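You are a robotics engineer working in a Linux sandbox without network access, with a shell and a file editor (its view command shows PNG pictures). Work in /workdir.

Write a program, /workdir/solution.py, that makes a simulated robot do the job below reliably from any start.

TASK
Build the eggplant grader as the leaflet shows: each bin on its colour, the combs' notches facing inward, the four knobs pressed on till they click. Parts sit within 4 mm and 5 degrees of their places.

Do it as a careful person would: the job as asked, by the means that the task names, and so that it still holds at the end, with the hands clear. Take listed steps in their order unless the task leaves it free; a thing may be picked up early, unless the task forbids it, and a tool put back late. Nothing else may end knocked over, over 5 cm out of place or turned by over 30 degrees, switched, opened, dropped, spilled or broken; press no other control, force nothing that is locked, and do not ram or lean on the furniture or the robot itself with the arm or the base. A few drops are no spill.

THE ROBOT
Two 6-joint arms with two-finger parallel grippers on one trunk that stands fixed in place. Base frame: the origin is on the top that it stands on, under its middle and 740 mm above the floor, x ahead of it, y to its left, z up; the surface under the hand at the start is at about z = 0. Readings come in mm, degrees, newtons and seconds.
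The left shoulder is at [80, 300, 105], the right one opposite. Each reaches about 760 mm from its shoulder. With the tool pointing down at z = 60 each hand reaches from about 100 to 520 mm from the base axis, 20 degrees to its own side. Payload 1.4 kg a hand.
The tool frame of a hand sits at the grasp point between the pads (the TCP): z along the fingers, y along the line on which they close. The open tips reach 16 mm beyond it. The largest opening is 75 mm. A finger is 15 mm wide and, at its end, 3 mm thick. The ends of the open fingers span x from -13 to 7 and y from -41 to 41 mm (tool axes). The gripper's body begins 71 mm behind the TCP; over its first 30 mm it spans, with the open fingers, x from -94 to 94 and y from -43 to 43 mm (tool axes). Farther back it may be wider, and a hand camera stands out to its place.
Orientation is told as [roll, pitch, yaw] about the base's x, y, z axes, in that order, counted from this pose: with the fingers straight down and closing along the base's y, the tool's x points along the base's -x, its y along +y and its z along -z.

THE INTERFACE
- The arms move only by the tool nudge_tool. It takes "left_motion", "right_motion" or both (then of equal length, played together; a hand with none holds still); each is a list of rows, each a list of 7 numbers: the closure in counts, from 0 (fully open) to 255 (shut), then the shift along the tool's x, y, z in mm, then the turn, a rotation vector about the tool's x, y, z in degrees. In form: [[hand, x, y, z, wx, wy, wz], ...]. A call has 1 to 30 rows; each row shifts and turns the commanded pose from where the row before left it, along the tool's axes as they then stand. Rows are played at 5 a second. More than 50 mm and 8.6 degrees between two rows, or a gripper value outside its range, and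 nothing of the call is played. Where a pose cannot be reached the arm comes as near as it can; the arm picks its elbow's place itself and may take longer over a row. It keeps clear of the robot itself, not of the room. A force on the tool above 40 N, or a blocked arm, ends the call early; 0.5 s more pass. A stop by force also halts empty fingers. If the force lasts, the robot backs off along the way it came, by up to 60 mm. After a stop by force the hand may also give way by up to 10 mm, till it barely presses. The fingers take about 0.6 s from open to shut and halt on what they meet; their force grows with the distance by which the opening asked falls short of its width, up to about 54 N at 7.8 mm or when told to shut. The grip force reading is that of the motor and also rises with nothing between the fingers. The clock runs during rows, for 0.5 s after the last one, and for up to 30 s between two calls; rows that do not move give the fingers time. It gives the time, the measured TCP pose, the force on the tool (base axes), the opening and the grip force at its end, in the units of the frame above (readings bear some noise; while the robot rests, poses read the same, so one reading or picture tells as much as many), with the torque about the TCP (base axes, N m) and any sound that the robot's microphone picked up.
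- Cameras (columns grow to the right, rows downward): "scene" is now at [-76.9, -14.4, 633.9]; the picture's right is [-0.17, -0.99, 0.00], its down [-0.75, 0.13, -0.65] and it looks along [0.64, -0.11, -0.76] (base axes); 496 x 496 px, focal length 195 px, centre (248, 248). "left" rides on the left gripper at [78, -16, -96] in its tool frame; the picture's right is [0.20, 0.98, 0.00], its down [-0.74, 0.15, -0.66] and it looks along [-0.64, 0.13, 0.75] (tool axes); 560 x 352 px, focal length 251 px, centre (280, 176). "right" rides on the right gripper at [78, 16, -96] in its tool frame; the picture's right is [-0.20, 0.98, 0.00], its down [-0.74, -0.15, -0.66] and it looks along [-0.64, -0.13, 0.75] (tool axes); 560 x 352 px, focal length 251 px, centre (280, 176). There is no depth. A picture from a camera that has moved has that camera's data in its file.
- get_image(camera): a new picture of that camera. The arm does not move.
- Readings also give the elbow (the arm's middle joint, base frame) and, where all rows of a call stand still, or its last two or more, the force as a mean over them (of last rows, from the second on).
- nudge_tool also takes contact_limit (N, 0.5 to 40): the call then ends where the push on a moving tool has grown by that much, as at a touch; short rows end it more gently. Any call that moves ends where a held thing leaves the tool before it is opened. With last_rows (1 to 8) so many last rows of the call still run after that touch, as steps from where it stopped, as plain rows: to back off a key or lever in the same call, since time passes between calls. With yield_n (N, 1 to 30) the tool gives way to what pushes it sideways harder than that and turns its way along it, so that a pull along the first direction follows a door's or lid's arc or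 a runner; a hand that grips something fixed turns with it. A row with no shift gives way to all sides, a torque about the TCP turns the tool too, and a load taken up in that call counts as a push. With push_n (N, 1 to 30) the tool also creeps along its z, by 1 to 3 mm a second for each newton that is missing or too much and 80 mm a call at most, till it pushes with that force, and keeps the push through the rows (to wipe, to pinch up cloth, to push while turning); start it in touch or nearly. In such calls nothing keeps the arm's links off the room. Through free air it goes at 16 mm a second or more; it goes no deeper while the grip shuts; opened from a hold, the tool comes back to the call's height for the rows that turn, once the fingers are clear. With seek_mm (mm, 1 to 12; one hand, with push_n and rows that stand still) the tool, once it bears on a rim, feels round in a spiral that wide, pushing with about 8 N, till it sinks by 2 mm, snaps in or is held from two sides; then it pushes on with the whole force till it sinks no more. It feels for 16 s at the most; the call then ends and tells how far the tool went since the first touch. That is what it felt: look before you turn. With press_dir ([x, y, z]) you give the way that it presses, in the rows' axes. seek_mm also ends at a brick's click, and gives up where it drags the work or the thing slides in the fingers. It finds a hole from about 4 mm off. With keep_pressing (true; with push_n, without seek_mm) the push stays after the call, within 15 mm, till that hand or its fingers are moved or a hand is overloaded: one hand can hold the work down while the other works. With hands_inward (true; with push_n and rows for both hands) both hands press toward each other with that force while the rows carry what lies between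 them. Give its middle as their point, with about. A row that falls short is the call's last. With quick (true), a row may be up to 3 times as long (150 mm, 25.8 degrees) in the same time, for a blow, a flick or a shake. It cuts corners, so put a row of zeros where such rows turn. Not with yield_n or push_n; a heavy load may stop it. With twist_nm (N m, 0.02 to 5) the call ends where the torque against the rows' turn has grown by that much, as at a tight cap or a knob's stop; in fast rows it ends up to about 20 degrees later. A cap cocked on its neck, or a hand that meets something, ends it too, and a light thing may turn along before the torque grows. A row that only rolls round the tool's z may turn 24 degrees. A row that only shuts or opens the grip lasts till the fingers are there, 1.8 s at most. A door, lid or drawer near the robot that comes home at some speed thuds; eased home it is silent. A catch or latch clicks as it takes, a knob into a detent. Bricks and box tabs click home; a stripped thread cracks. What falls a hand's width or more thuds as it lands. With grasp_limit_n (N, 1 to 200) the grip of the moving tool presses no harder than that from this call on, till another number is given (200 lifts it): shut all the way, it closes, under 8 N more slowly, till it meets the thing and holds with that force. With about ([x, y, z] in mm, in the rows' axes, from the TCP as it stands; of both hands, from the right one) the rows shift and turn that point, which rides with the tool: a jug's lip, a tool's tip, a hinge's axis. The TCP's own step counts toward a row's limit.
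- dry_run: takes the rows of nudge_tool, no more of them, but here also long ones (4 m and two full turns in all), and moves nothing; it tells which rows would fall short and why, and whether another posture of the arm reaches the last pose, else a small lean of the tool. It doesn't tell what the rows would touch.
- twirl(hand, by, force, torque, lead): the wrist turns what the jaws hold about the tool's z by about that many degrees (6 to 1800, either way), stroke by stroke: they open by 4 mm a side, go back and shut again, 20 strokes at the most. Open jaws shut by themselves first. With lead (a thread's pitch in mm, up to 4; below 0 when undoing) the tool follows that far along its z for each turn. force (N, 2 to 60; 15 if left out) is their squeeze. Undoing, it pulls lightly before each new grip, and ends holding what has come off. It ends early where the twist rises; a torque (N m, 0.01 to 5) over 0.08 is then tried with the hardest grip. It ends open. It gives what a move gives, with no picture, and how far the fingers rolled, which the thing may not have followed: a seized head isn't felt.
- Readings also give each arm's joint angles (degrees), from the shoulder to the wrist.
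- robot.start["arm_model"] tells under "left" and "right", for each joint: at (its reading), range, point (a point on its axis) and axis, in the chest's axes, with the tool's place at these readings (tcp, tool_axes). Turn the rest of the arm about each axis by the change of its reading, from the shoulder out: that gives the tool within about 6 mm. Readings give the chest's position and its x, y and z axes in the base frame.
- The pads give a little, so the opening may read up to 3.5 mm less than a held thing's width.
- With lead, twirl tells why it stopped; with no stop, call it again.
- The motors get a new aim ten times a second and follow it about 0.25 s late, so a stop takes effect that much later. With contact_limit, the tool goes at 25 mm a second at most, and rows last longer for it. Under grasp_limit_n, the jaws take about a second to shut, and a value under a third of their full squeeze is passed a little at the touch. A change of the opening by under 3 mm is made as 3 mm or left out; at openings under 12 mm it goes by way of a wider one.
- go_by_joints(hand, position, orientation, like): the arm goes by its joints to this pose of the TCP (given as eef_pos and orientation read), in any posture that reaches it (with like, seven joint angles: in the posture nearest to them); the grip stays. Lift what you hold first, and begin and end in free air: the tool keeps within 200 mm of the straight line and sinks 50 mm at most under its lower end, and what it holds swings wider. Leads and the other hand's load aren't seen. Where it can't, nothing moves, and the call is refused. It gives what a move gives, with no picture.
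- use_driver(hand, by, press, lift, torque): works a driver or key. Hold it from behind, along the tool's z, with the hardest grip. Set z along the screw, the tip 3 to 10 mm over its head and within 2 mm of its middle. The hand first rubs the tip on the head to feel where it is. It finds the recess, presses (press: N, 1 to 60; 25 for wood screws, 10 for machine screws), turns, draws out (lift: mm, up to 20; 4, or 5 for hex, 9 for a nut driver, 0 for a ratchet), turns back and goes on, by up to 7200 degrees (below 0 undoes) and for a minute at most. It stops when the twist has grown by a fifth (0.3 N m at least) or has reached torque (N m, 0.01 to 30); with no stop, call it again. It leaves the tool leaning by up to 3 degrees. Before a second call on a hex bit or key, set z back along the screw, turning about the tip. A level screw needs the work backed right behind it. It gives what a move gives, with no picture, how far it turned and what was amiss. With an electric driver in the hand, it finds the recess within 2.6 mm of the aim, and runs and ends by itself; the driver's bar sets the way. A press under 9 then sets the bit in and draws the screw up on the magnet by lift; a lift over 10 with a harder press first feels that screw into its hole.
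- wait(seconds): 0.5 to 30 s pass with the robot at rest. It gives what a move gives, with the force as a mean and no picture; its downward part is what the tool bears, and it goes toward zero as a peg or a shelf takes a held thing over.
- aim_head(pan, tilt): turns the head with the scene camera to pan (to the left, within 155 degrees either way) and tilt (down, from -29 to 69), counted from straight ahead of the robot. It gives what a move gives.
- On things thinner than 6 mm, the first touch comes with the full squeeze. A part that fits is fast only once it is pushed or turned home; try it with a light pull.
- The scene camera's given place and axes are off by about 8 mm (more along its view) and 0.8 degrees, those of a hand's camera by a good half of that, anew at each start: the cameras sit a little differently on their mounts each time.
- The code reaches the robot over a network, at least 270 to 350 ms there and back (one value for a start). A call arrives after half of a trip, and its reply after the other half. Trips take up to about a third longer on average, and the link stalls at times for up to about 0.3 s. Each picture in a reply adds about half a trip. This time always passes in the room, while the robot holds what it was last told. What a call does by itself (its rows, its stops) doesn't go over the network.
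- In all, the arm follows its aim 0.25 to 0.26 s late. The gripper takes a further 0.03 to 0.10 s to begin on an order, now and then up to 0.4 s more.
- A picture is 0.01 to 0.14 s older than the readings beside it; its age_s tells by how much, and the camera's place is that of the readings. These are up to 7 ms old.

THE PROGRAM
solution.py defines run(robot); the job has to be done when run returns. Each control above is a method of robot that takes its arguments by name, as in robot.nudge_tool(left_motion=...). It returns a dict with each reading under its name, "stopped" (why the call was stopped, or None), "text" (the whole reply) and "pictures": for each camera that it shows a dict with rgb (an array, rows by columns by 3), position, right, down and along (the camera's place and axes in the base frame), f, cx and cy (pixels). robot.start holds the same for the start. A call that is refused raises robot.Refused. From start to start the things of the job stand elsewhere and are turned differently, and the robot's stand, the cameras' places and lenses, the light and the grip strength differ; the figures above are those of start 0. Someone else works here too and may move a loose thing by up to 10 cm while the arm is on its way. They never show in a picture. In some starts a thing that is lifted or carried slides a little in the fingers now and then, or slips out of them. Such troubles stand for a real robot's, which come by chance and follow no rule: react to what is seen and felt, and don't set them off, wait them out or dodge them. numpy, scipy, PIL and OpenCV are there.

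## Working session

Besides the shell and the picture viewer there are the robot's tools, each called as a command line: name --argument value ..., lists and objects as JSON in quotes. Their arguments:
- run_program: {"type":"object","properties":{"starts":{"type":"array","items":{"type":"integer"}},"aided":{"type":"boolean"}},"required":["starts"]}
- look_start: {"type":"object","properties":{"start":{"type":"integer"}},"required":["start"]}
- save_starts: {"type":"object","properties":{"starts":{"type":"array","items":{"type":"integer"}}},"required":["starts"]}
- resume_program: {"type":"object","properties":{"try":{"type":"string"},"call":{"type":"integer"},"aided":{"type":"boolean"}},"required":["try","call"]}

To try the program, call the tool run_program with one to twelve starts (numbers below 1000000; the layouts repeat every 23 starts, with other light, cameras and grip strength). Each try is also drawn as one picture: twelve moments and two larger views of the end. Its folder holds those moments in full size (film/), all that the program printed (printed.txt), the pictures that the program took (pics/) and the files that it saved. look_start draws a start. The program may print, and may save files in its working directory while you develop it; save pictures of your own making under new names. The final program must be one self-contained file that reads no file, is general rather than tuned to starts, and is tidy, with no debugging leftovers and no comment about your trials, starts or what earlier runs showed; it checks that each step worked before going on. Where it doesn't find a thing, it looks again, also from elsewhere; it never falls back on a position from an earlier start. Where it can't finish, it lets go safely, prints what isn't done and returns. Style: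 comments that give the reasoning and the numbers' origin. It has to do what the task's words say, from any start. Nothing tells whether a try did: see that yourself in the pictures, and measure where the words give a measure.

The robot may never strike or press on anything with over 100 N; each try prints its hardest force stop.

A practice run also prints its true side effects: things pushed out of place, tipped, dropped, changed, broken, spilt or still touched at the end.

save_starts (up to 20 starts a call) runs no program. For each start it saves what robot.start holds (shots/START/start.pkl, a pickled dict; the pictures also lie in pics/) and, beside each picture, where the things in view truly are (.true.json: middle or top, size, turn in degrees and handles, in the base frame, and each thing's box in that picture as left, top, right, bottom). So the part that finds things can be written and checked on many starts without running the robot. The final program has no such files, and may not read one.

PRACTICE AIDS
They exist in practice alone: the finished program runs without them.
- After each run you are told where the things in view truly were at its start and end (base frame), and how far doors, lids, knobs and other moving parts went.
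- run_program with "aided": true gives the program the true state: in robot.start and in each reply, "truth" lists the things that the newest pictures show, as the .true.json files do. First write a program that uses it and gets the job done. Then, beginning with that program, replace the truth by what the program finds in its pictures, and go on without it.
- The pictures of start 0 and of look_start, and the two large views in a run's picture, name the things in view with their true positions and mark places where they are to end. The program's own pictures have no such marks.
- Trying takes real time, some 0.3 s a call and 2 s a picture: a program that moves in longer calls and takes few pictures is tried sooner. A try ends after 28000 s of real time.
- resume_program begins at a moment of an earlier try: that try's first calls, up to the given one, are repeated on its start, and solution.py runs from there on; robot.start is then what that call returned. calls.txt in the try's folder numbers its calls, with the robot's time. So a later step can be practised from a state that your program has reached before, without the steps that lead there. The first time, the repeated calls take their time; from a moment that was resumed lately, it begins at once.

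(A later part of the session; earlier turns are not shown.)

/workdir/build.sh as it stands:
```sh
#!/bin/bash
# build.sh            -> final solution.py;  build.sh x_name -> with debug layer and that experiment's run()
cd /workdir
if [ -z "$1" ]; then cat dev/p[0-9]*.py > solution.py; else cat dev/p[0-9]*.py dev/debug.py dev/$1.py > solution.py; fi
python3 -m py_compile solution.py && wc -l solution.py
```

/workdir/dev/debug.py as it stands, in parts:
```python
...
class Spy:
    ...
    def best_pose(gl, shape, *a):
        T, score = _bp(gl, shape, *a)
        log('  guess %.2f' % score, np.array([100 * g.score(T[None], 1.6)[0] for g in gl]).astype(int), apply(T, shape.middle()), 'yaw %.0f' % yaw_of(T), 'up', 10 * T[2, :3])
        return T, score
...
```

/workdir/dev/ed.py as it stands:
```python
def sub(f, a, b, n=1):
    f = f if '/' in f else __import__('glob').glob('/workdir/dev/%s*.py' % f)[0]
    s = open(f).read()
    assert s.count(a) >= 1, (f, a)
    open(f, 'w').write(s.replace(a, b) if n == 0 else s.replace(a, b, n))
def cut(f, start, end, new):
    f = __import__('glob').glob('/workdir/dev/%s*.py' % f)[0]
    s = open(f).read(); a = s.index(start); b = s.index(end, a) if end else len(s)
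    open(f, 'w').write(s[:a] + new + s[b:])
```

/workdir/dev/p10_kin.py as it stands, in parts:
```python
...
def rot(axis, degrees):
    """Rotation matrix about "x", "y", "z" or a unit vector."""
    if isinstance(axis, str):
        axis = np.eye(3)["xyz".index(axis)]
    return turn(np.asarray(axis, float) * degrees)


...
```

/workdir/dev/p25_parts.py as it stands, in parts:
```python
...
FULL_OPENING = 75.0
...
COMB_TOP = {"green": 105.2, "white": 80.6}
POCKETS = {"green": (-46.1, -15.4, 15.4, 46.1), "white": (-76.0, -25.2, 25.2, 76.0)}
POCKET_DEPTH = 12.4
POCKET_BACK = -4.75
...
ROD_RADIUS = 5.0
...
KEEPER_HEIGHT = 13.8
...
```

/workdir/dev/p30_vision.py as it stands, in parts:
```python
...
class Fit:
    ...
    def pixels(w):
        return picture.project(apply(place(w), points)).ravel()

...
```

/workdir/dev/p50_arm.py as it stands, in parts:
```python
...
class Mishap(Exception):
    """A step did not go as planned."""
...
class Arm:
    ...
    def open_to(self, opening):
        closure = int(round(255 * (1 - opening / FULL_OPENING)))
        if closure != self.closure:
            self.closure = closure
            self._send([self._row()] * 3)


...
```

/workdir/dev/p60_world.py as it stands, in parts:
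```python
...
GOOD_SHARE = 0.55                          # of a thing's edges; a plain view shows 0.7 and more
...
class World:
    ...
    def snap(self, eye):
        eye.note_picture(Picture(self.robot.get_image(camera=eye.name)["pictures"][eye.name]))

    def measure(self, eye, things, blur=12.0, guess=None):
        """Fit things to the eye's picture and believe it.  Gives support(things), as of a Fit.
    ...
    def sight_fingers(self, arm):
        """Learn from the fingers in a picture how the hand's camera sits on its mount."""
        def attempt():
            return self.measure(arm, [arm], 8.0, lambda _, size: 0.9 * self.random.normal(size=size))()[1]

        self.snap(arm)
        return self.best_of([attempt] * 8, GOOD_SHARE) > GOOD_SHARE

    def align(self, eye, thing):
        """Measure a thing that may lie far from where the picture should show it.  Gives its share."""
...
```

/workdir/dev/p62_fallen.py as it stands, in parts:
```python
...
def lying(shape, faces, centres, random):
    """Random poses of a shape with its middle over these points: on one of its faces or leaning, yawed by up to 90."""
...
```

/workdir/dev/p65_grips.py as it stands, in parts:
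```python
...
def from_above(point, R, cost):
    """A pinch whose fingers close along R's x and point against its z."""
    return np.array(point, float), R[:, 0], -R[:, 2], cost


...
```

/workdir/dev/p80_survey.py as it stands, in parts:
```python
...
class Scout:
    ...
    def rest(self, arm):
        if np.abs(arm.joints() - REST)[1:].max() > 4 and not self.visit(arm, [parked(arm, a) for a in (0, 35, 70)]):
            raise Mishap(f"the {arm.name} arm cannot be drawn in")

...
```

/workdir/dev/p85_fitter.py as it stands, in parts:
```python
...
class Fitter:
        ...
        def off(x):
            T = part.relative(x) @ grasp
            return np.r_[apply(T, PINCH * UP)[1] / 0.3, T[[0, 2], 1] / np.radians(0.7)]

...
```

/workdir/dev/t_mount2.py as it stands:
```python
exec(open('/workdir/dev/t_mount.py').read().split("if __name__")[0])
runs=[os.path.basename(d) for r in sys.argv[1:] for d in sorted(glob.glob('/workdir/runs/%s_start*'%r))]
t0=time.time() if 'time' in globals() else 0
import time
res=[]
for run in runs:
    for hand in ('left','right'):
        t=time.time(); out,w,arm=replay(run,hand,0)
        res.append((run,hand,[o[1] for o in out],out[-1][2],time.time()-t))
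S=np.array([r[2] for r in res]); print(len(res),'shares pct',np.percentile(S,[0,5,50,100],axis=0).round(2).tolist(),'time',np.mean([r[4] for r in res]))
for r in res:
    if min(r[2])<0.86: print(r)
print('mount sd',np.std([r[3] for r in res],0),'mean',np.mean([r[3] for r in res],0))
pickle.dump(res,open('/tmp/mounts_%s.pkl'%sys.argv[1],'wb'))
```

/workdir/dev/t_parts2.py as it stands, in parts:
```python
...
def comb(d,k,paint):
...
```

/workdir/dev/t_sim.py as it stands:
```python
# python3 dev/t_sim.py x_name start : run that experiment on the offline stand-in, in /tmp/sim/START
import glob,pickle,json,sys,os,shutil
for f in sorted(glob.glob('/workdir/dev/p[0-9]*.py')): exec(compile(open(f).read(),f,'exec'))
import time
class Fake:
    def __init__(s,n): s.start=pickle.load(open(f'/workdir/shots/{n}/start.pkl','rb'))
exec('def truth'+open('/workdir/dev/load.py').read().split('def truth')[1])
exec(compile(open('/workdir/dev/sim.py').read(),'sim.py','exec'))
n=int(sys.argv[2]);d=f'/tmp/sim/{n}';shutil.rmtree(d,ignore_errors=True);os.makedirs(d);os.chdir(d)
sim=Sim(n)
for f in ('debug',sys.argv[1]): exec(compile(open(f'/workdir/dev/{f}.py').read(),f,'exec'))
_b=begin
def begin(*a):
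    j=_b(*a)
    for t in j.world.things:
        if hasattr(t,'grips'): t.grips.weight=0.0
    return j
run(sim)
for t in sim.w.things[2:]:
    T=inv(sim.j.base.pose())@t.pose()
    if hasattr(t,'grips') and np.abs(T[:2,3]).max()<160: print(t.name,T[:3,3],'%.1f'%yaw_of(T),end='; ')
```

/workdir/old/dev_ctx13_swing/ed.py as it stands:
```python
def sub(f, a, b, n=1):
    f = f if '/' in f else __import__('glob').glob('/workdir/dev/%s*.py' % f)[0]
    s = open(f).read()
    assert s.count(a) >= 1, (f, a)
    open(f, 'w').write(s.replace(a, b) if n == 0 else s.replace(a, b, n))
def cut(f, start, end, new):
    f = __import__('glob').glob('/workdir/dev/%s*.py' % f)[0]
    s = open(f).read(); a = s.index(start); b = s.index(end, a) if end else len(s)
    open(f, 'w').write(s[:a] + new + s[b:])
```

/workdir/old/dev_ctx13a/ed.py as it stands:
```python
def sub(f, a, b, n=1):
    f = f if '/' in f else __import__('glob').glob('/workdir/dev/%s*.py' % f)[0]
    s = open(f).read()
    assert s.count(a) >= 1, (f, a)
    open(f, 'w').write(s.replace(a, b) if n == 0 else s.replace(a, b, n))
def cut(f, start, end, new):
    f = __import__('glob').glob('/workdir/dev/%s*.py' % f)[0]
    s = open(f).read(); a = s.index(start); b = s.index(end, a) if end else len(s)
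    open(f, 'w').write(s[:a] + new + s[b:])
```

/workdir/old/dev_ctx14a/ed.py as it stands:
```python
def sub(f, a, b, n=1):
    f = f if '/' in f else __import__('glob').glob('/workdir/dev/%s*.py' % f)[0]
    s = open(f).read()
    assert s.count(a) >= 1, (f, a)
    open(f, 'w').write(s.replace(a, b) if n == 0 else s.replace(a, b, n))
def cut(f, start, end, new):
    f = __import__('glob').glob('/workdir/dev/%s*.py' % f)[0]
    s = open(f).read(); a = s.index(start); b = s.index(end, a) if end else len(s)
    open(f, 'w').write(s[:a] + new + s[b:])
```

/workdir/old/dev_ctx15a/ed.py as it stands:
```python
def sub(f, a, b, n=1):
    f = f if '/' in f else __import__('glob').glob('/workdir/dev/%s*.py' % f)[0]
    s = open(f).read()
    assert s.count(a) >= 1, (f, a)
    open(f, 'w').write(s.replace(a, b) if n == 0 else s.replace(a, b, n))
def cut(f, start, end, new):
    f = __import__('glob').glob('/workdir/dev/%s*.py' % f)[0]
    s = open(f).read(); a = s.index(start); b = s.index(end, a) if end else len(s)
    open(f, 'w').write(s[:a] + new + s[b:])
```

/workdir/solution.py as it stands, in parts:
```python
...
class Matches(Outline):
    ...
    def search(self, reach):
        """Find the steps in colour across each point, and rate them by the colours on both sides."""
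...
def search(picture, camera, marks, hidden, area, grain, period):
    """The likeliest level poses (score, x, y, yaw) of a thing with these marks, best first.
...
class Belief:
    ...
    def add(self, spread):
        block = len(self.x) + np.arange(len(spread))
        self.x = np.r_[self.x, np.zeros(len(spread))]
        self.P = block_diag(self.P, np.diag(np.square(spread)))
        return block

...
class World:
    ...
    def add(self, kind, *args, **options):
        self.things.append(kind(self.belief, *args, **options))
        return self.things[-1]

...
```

```bash
cd /workdir && python3 - <<'EOF'
import sys; sys.path.insert(0,'dev')
from ed import sub
sub('p60','''        """Learn from the fingers in a picture how the hand's camera sits on its mount."""
        def attempt():
            return self.measure(arm, [arm], 8.0, lambda _, size: 0.9 * self.random.normal(size=size))()[1]
''','''        """Learn from the fingers in a picture how the hand's camera sits on its mount.

        They are some 100 mm from the lens, so a mount that is 10 mm off shifts them by 25 pixels.
        """
        def attempt():
            return self.measure(arm, [arm], 25.0, lambda _, size: 0.6 * self.random.normal(size=size))()[1]
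''')
sub('p80','''        for opening in (FULL_OPENING, 15, 45):
            arm.open_to(opening)
            world.sight_fingers(arm)
        good = 0
''','''        sighted, good = False, 0
        for opening in (FULL_OPENING, 15, 45):
            arm.open_to(opening)
            sighted |= world.sight_fingers(arm)
''')
sub('p80','''                world.snap(arm)
                good += world.align(arm, base) > GOOD_SHARE
            if good == 3:
                return self.rest(arm)
        raise Mishap(f"the {arm.name} hand's camera does not show the base")
''','''                sighted = sighted or world.sight_fingers(arm)      # against another background
                world.snap(arm)
                good += world.align(arm, base) > GOOD_SHARE
            if sighted and good >= 3:
                return self.rest(arm)
        raise Mishap(f"the {arm.name} hand's camera does not show the {'base' if sighted else 'fingers'}")
''')
EOF
cp /tmp/mounts_038.pkl /tmp/old_038.pkl; cp /tmp/mounts_048.pkl /tmp/old_048.pkl
(OMP_NUM_THREADS=1 python3 dev/t_mount2.py 038 043 047 > /tmp/m1.txt 2>&1 &  OMP_NUM_THREADS=1 python3 dev/t_mount2.py 048 057 036 > /tmp/m2.txt 2>&1; wait); cat /tmp/m1.txt /tmp/m2.txt; python3 - <<'EOF'
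import pickle,numpy as np
np.set_printoptions(precision=2,suppress=True)
for r in ('038','048'):
    a,b=[pickle.load(open(f'/tmp/{k}_{r}.pkl','rb')) for k in ('old','mounts')]
    d=np.array([y[3]-x[3] for x,y in zip(a,b)])
    print(np.median(d,0),np.percentile(np.abs(d),95,axis=0),[(x[0],x[1],e) for x,e in zip(a,d) if np.abs(e).max()>0.6])
EOF
```

```text
72 shares pct [[0.88, 0.88, 0.87], [0.89, 0.89, 0.89], [0.91, 0.91, 0.9], [0.93, 0.92, 0.92]] time 0.3166244791613685
mount sd [2.6 2.7 5.2 0.2 0.3 0.3] mean [-0.3  0.3 -0.1  0.3 -0.1 -0. ]
70 shares pct [[0.89, 0.85, 0.88], [0.89, 0.89, 0.89], [0.91, 0.91, 0.9], [0.93, 0.93, 0.93]] time 0.3225208214351109
('048_start166', 'right', [0.9027363257353285, 0.8536673397623306, 0.9061946870728819], array([-4.2,  1.8,  2. , -0. , -0.5, -0.3]), 0.32698655128479004)
('048_start169', 'right', [0.9049760147073612, 0.8555316531457993, 0.9022035545879544], array([-3.1,  3.4, -8.4,  0. , -0.8, -0. ]), 0.32753682136535645)
mount sd [3.  2.3 4.3 0.3 0.3 0.2] mean [-0.6  0.5 -0.3  0.2 -0.2 -0. ]
[ 0. -0. -0. -0. -0.  0.] [0.17 0.06 0.03 0.03 0.07 0.03] []
[-0. -0. -0. -0.  0. -0.] [0.13 0.04 0.02 0.02 0.06 0.01] [('057_start181', 'left', array([-2.94,  3.37, -1.75, -0.47,  0.93,  2.43]))]
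```

```bash
cd /workdir && ./build.sh && sed -n 1,60p solution.py && awk 'length>128 {print FILENAME": "FNR": "$0}' solution.py && python3 - <<'EOF'
import ast,re,collections
src=open('/workdir/solution.py').read(); t=ast.parse(src)
names=collections.Counter(re.findall(r'[A-Za-z_]\w*',src))
defs=set()
for n in ast.walk(t):
    if isinstance(n,(ast.FunctionDef,ast.ClassDef)): defs.add(n.name)
    if isinstance(n,(ast.Import,ast.ImportFrom)): defs|={a.asname or a.name for a in n.names}
for n in t.body:
    if isinstance(n,ast.Assign):
        for x in ast.walk(n.targets[0]):
            if isinstance(x,ast.Name): defs.add(x.id)
print('unused:',[d for d in defs if names[d]<2 and not d.startswith('__')])
print([l for l in src.split('\n') if re.search(r'\b(trial|tries showed|earlier run|practice|start \d)',l)])
EOF
grep -n "#" solution.py | grep -v "# ---" | sed 's/^\([0-9]*\):.*# /\1 /' | head -150
```

```text
3094 solution.py
import re
from collections import namedtuple
from contextlib import contextmanager, suppress
from copy import copy
from functools import lru_cache, partial
from itertools import cycle

import numpy as np
import cv2
from scipy.linalg import block_diag
from scipy.ndimage import gaussian_filter1d
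from scipy.optimize import linear_sum_assignment
from scipy.sparse.csgraph import dijkstra
from scipy.spatial import ConvexHull
from scipy.spatial.distance import cdist
from scipy.spatial.transform import Rotation

# ---------------------------------------------------------------------------
# Poses (4 x 4 matrices, mm) and the arms' kinematics
# ---------------------------------------------------------------------------

DOWN = np.diag([-1.0, 1.0, -1.0])      # the tool's axes at orientation [0, 0, 0]
UP = np.array([0.0, 0.0, 1.0])
HANDS = ("left", "right")


def rot(axis, degrees):
    """Rotation matrix about "x", "y", "z" or a unit vector."""
    if isinstance(axis, str):
        axis = np.eye(3)["xyz".index(axis)]
    return turn(np.asarray(axis, float) * degrees)


def pose(p=(0, 0, 0), R=None):
    T = np.eye(4)
    T[:3, 3] = p
    if R is not None:
        T[:3, :3] = R
    return T


def flat(x, y, yaw, z=0.0):
    """Pose of a thing that stands level."""
    return pose((x, y, z), rot("z", yaw))


def inv(T):
    return pose(-T[:3, :3].T @ T[:3, 3], T[:3, :3].T)


def apply(T, points):
    return np.asarray(points, float) @ T[:3, :3].T + T[:3, 3]


def placed(T, points):
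    """Points (n, 3 or more) that ride with each of the poses T (..., 4, 4), as (..., n, 3)."""
    return points[:, :3] @ np.swapaxes(T[..., :3, :3], -1, -2) + T[..., None, :3, 3]


def rotvec(R):
solution.py: 1916:     pinches += [from_above((5, y, KEEPER_HEIGHT / 2), rot("y", 90), 3 + (y / 40) ** 2) for y in range(-60, 61, 30)]      # toppled
solution.py: 2025:         self.pockets = [(comb, (POCKET_BACK, k * POCKETS[comb.colour][number], COMB_TOP[comb.colour] - POCKET_DEPTH + ROD_RADIUS))
solution.py: 2118:         own = np.linalg.norm(in_hand[:, ::3, None] - links[:, None, :6, :3], axis=3) - hand[::3, 3, None] - links[:, None, :6, 3]
solution.py: 2528:             T, score = best_pose(glimpses, shape, faces, np.r_[[guess] * 20, lying(shape, faces, centres, world.random)], world.random)
unused: ['run']
[]
19 Poses (4 x 4 matrices, mm) and the arms' kinematics
22 the tool's axes at orientation [0, 0, 0]
64 far quicker
105 Link lengths and ranges from robot.start["arm_model"].  Joint angles are kept as the right arm
106 reads them; the left arm reads joints 1, 5 and 6 mirrored.
108 out from the arm's upright axis, and height
112 joint 4 to where joints 5 and 6 cross
169 = Ry(pitch) Rx(90 - q5) Rz(-q6)
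198 Shapes: convex solids that hide and collide, and edges to find in pictures
245 (from, to)
246 tops of thin walls, whose far edge stands out: (from, to, wall outward)
247 cylinders, whose outline depends on the view: (from, to, radius)
248 the middles of their mouths, in the top or the bottom
249 what to search for: (paint, heights above, point on it, point beside it)
314 a rod's underside mirrors the table, so it has no outline
373 The robot's body and the parts.  Sizes in mm, measured in close pictures.
377 the fingers end this far beyond the TCP
378 and hold best this far beyond it
409 The fin's edges as (x, outward from the pad, z): closely dotted where it goes between parts
419 how many balls link_balls gives; the first 7 reach up to the elbow
425 the forearm is cranked to this side
426 the motor of joint 5 stands out along its axis
445 The base's own axes: x from the yellow end to the blue end, y away from the labels.
446 Every part has 1 mm of play to each side in its place.
447 top of the board
448 of the ribs around the bins
451 x of each comb's middle
476 half sizes at the rim and at the foot
488 the corners are rounded
496 A comb's own axes: y along it, x to the side on which its pockets are open.
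501 y of the pins, and of the keeper bar's holes
522 The white comb's sides can be as grey as the table; only its top stands out.
542 a rod lies along its own y
545 of the rods' axes
581 a hole looks like a darker disc
591 where its chamfer begins
615 Its eight drawings tell it from the foot of a wall.
622 Pictures: colours, edges, and fitting shapes to them
625 A colour is told by log(R/G) and log(B/G) against the grey of the room.  Light and shade change
626 how far out it lies there, but hardly its direction.
627 paint: (direction in degrees, its spread, least and greatest distance from grey)
631 greys lie within this distance of the room's grey
632 pixels: scatter of a point on an edge
633 pixels: error that all points of an edge share
634 the same for an edge within one tone, which a chamfer or a glint shifts
635 mm, on top of that for steel: near its outline it mirrors what lies behind it
636 a hidden mark scores more than one that is seen to be missing
650 pixel middles are at halves
702 Things are lighter or darker than the table by a factor of e ** 0.4 or more.
711 pixels between points along an edge
721 Shading shifts all points of an edge alike, so a long edge is worth less than their sum.
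736 Steps that look equally long from where each edge is nearest
761 Something else in front and close by may lie a little off where it is believed to be.
804 2 px before and beyond
805 [paint's side, colour's side]
811 What is believed to be table may be any other thing in the room.
813 Close beside a thing, what lies behind it is often too deep in its shade to show any colour.
960 What is believed: one Kalman filter over the arms' errors and the things' poses
1035 step of a search for it; its yaw's period
1036 the share of its edges that makes sure of it
1039 where it was when it was lost
1040 how far it may move at a light touch
1041 the share of its edges, if the newest picture showed it there
1042 whether a picture showed that it is not there
1043 whether a hand's camera has shown it there
1044 whether it lies where it may be in the way
1045 from where it was seen lately, in its axes
1106 one end looks like the other
1119 the Moves that went wrong, or None where there was none
1143 as the interface tells
1145 the arms' frame is a little off the head's
1162 An arm: where its tool truly is, and how to get it somewhere
1165 The true joint angles differ from the read ones (degrees; from pictures of a known board) by
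1166 a fixed amount,
1167 this much for each N m of weight,
1168 a rest that changes with the posture,
1169 and backlash, anew after each move.
1170 kg: upper arm, forearm, wrist, hand
1171 degrees that a joint trails its command
1172 degrees that may be learnt on top of that
1173 N m a degree, from pressing on the table
1174 N a row: the joints keep pace with each other
1175 N: a smaller force reading may be the joints' friction
1176 a held thing slides along the pads (tool axes)
1177 but a light touch only turns it between them
1213 as the interface tells
1214 what the command needs on top
1216 upward force of the fingers: wanted, commanded
1231 finer than the angles' own reading
1309 If the tool still pushes, the command lies far beyond it: the hand would drop there on opening.
1338 a row may have 50 mm and 8.6 degrees
1366 Gently off and gently to rest, so that the arm doesn't cut corners or shake its load
1412 The world: looking at things and finding them
1415 where things are searched for
1416 from an arm's axis: beyond that no hand gets down to the table
1417 of a search; a plain view scores 0.7 and more
1418 of a thing's edges; a plain view shows 0.7 and more
1419 pixels a mm
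1420 how far off its seat a part lies that has caught on the rim
1430 the things that the step under way depends on
1431 (name, place) of what looked like a thing but was not
1432 how many have been heard
1587 perhaps it is the camera that is elsewhere
1629 a part may lie on something, which one picture does not tell
1740 Finding a part that has fallen: it may lie any way up, and on other things
1786 of an edge's two faces, the camera sees one
1792 A hole that faces the camera is darker than all around it; only that tells which way up the part is.
1819 Other things being equal, it lies flat and on the table.
1841 How the parts may be held, and where they belong
1844 a hand comes and goes this far along its fingers
1864 smaller openings are reached by way of a wider one
1916 toppled
1928 The part's ends (across, along, up; from their places) before and after one of them goes in,
1929 and how far off (across, along) that end may be for it.
1936 the task's 4 mm and 5 degrees, less what the pictures may be off
1943 whether a part is let go before it rests
1998 the soft wrist makes a newton or less of this
2005 a bin may be yawed in its cell
2017 Once in, a rod has less play than pictures of it have scatter.  So it may seem off by half a pocket,
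2018 and lengthwise by a whole one: if it were, an end would be too high or too low.
2022 A rod is round, so it finds its pocket from some millimetres off.
2042 pictures place it within a millimetre, mostly
2056 Planning: keeping clear, routes, views and grasps
2059 clear of the walls; so is the table around things that lie beyond
2060 mm: the table ends some 28 short of a wall, and things stand 10 within
2061 mm: more than a moving arm strays from its path
2062 the hand drawn in, 260 mm up
2063 about the mm that a degree moves the hand
2104 what has fallen may overhang the edge
2108 where the arm swings at rest
2109 the upper arm cannot rise
2120 The robot keeps clear of itself by a coarser model, which begins to refuse poses some 20 mm out.
2158 only the edges of the shortest path so far are checked
2206 the view will not be just as planned
2264 A rod that was taken from one side and is put down from the other has its fingers askew.
2312 the hand may reach below it
2362 Getting about, and finding out where everything is
2394 the last is more than a finger's length
2456 At first the hand may be some centimetres from where it is read.
2464 against another background
2514 no fall turns a comb's pockets round
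2533 a plain view scores 0.5 and more
2556 the survey takes everything to stand upright on the table
2584 Picking a part up and putting it into its seat
2587 mm: a hand that stays so far above its aim has set its part on a rim,
2588 N: as has one that is pushed up so hard (sinking freely, it reads under 2)
2604 it may not even be what it was taken for
2622 pictures from the same side err alike
2648 it may not be the way up that it is believed to be
2676 moved along its length, it still shows half of its edges
```

```bash
cd /workdir && cat > dev/p05_head.py <<'EOF'
"""Builds the eggplant grader in the leaflet's order: bins, combs, rods, keeper bars, knobs.

The parts have about 1 mm of play, while the arms are read a centimetre and some degrees off.  So one Kalman
filter holds the arms' errors and the pose of every thing, and each picture corrects it by fitting the things'
edges.  A part is taken with a grasp that works at both ends of its way, and goes in one end at a time while
the other hand's camera watches.  Each step is checked by the fingers' opening, the force, a picture or the
click; what has slipped, fallen or been moved is searched for and taken anew.

Units: mm, degrees, newtons and seconds, in the robot's base frame unless told otherwise.
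"""
EOF
python3 - <<'EOF'
import sys; sys.path.insert(0,'dev')
from ed import sub
sub('p65','''    pinches += [from_above((5, y, KEEPER_HEIGHT / 2), rot("y", 90), 3 + (y / 40) ** 2) for y in range(-60, 61, 30)]      # toppled
''','''    pinches += [from_above((5, y, KEEPER_HEIGHT / 2), rot("y", 90), 3 + (y / 40) ** 2)      # toppled
                for y in range(-60, 61, 30)]
''')
sub('p65','''        self.pockets = [(comb, (POCKET_BACK, k * POCKETS[comb.colour][number], COMB_TOP[comb.colour] - POCKET_DEPTH + ROD_RADIUS))
''','''        self.pockets = [(comb, (POCKET_BACK, k * POCKETS[comb.colour][number],
                                COMB_TOP[comb.colour] - POCKET_DEPTH + ROD_RADIUS))
''')
sub('p70','''        own = np.linalg.norm(in_hand[:, ::3, None] - links[:, None, :6, :3], axis=3) - hand[::3, 3, None] - links[:, None, :6, 3]
''','''        own = (np.linalg.norm(in_hand[:, ::3, None] - links[:, None, :6, :3], axis=3)
               - hand[::3, 3, None] - links[:, None, :6, 3])
''')
sub('p80','''            T, score = best_pose(glimpses, shape, faces, np.r_[[guess] * 20, lying(shape, faces, centres, world.random)], world.random)
''','''            guesses = np.r_[[guess] * 20, lying(shape, faces, centres, world.random)]
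            T, score = best_pose(glimpses, shape, faces, guesses, world.random)
''')
EOF
grep -n "guesses" dev/p80_survey.py; sed -n 135,215p dev/p80_survey.py; (OMP_NUM_THREADS=1 python3 dev/t_sim.py x_all 4 2>&1 | cut -c1-200 | head -3 &  OMP_NUM_THREADS=1 python3 dev/t_sim.py x_all 9 2>&1 | cut -c1-200 | head -3; wait)
```

```text
170:            guesses = np.r_[[guess] * 20, lying(shape, faces, centres, world.random)]
171:            T, score = best_pose(glimpses, shape, faces, guesses, world.random)
        for _ in range(2):
            family = world.family(thing)
            main = family[len(family) // 2]
            arm = self.look_at(main.middle(), main)
            if not arm:
                continue
            for other in world.known():
                if not other.parent and not other.confirmed:
                    other.confirmed = world.verify(arm, other)
            self.find_missing(arm, 0.7)
            if thing.confirmed:
                return
        thing.forget()
        world.decoys.append((thing.name, thing.last_pose[:2, 3]))

    def locate(self, part):
        """Find a part within some 200 mm of where it was lost, however it lies.  False if it is not there.

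        The best guess so far is looked at from ever other sides, till two pictures in a row leave it unchanged.
        """
        world, shape, last = self.world, part.shape, part.last_pose
        faces = rot("z", yaw_of(last)) @ part.faces          # no fall turns a comb's pockets round
        centre = apply(last, shape.middle()) * [1, 1, 0]
        spots = cycle([centre] * 3 + list(ring(centre, 140, 5)))
        angle = np.degrees(5 / np.linalg.norm(shape.high - shape.low))
        world.at_work, glimpses, proofs = [], [], 0
        for count in range(16):
            guess, spot = (part.pose(), part.middle()) if part.found() else (last, next(spots))
            eye = self.look_at(spot, part.found() and part, [g.camera[:3, 3] for g in glimpses[-2:]], floor=100)
            guessed, seen = part.found(), part.seen > 0
            part.forget()
            glimpses = glimpses[-4:] + [Glimpse(world, eye, shape)] if eye else glimpses[1:]
            if not eye or len(glimpses) < 2:
                continue
            centres = world.random.choice([centre, spot], 30000) + 45 * world.random.standard_t(3, (30000, 3))
            guesses = np.r_[[guess] * 20, lying(shape, faces, centres, world.random)]
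            T, score = best_pose(glimpses, shape, faces, guesses, world.random)
            unchanged = guessed and gap(T, guess)[0] < 5
            proofs = (proofs + 1) * (unchanged and seen)
            if score > UNSEEN_MARK + 0.07 and (seen or not unchanged):
                part.put(None, T, spread(2, 1.5, min(angle, 2), angle))
            if proofs > 1 and score > max(0.55 - 0.03 * count, 0.3):      # a plain view scores 0.5 and more
                world.study(eye)
                part.rests_on_table()
                part.confirmed = part.fallen = True
                return True
        part.forget()
        return False

    def find_again(self, thing):
        """Look for a thing that seems to be gone: once more at its place, then around it, then everywhere."""
        if thing.found():
            self.world.at_work = [thing]
            self.look_at(thing.middle(), thing)
            if not thing.missed:
                return
        if thing.root().missed:
            thing = thing.root()
        for _ in range(2):
            thing.forget()
            if isinstance(thing, Part) and self.locate(thing):
                return
            self.overview(0.6)
            self.survey()
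            if not isinstance(thing, Part):        # the survey takes everything to stand upright on the table
                return

    def survey(self):
        """Find everything that is not yet found, and confirm it.  The longer that takes, the less will do."""
        world = self.world
        spots = [np.array([x, y, 0.0]) for y in (-480, 330, -220, 60) for x in (200, 480)]
        searches = 0
        for _ in range(5 * len(spots) + len(world.things)):
            doubtful = [t for t in world.known() if not t.parent and not t.confirmed]
            if doubtful:
                self.confirm(doubtful[0])
                continue
            if len(world.known()) == len(world.things):
                return
            searches += 1
            least = max(0.66 - 0.015 * searches, 0.5)
DONE [] calls 606 pics 209 clicks 4 191s
yellow bin [-91.3   1.1  12.3] 0.0; orange bin [-30.5   1.   12.4] 0.1; red bin [31.  -0.2 11.4] 179.8; blue bin [90.8  0.1 11.5] -0.1; green comb [-139.7   -0.    11.5] 0.1; white comb [139.   -0.8  
DONE [] calls 658 pics 223 clicks 4 215s
yellow bin [-91.2  -0.   12.4] 180.0; orange bin [-30.6   0.1  12.2] 180.0; red bin [30.2  0.1 12.1] -0.1; blue bin [91.4 -0.2 12.5] 180.0; green comb [-139.8    0.1   12.2] -0.0; white comb [139.5   
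```

```bash
cd /workdir && ./build.sh && cp solution.py old/solution_ctx17b.py && mkdir -p old/dev_ctx17b && cp dev/p[0-9]*.py old/dev_ctx17b/ && head -14 solution.py && python3 -c "import solution"
```

```text
3108 solution.py
"""Builds the eggplant grader in the leaflet's order: bins, combs, rods, keeper bars, knobs.

The parts have about 1 mm of play, while the arms are read a centimetre and some degrees off.  So one Kalman
filter holds the arms' errors and the pose of every thing, and each picture corrects it by fitting the things'
edges.  A part is taken with a grasp that works at both ends of its way, and goes in one end at a time while
the other hand's camera watches.  Each step is checked by the fingers' opening, the force, a picture or the
click; what has slipped, fallen or been moved is searched for and taken anew.

Units: mm, degrees, newtons and seconds, in the robot's base frame unless told otherwise.
"""
import re
from collections import namedtuple
from contextlib import contextmanager, suppress
from copy import copy
```

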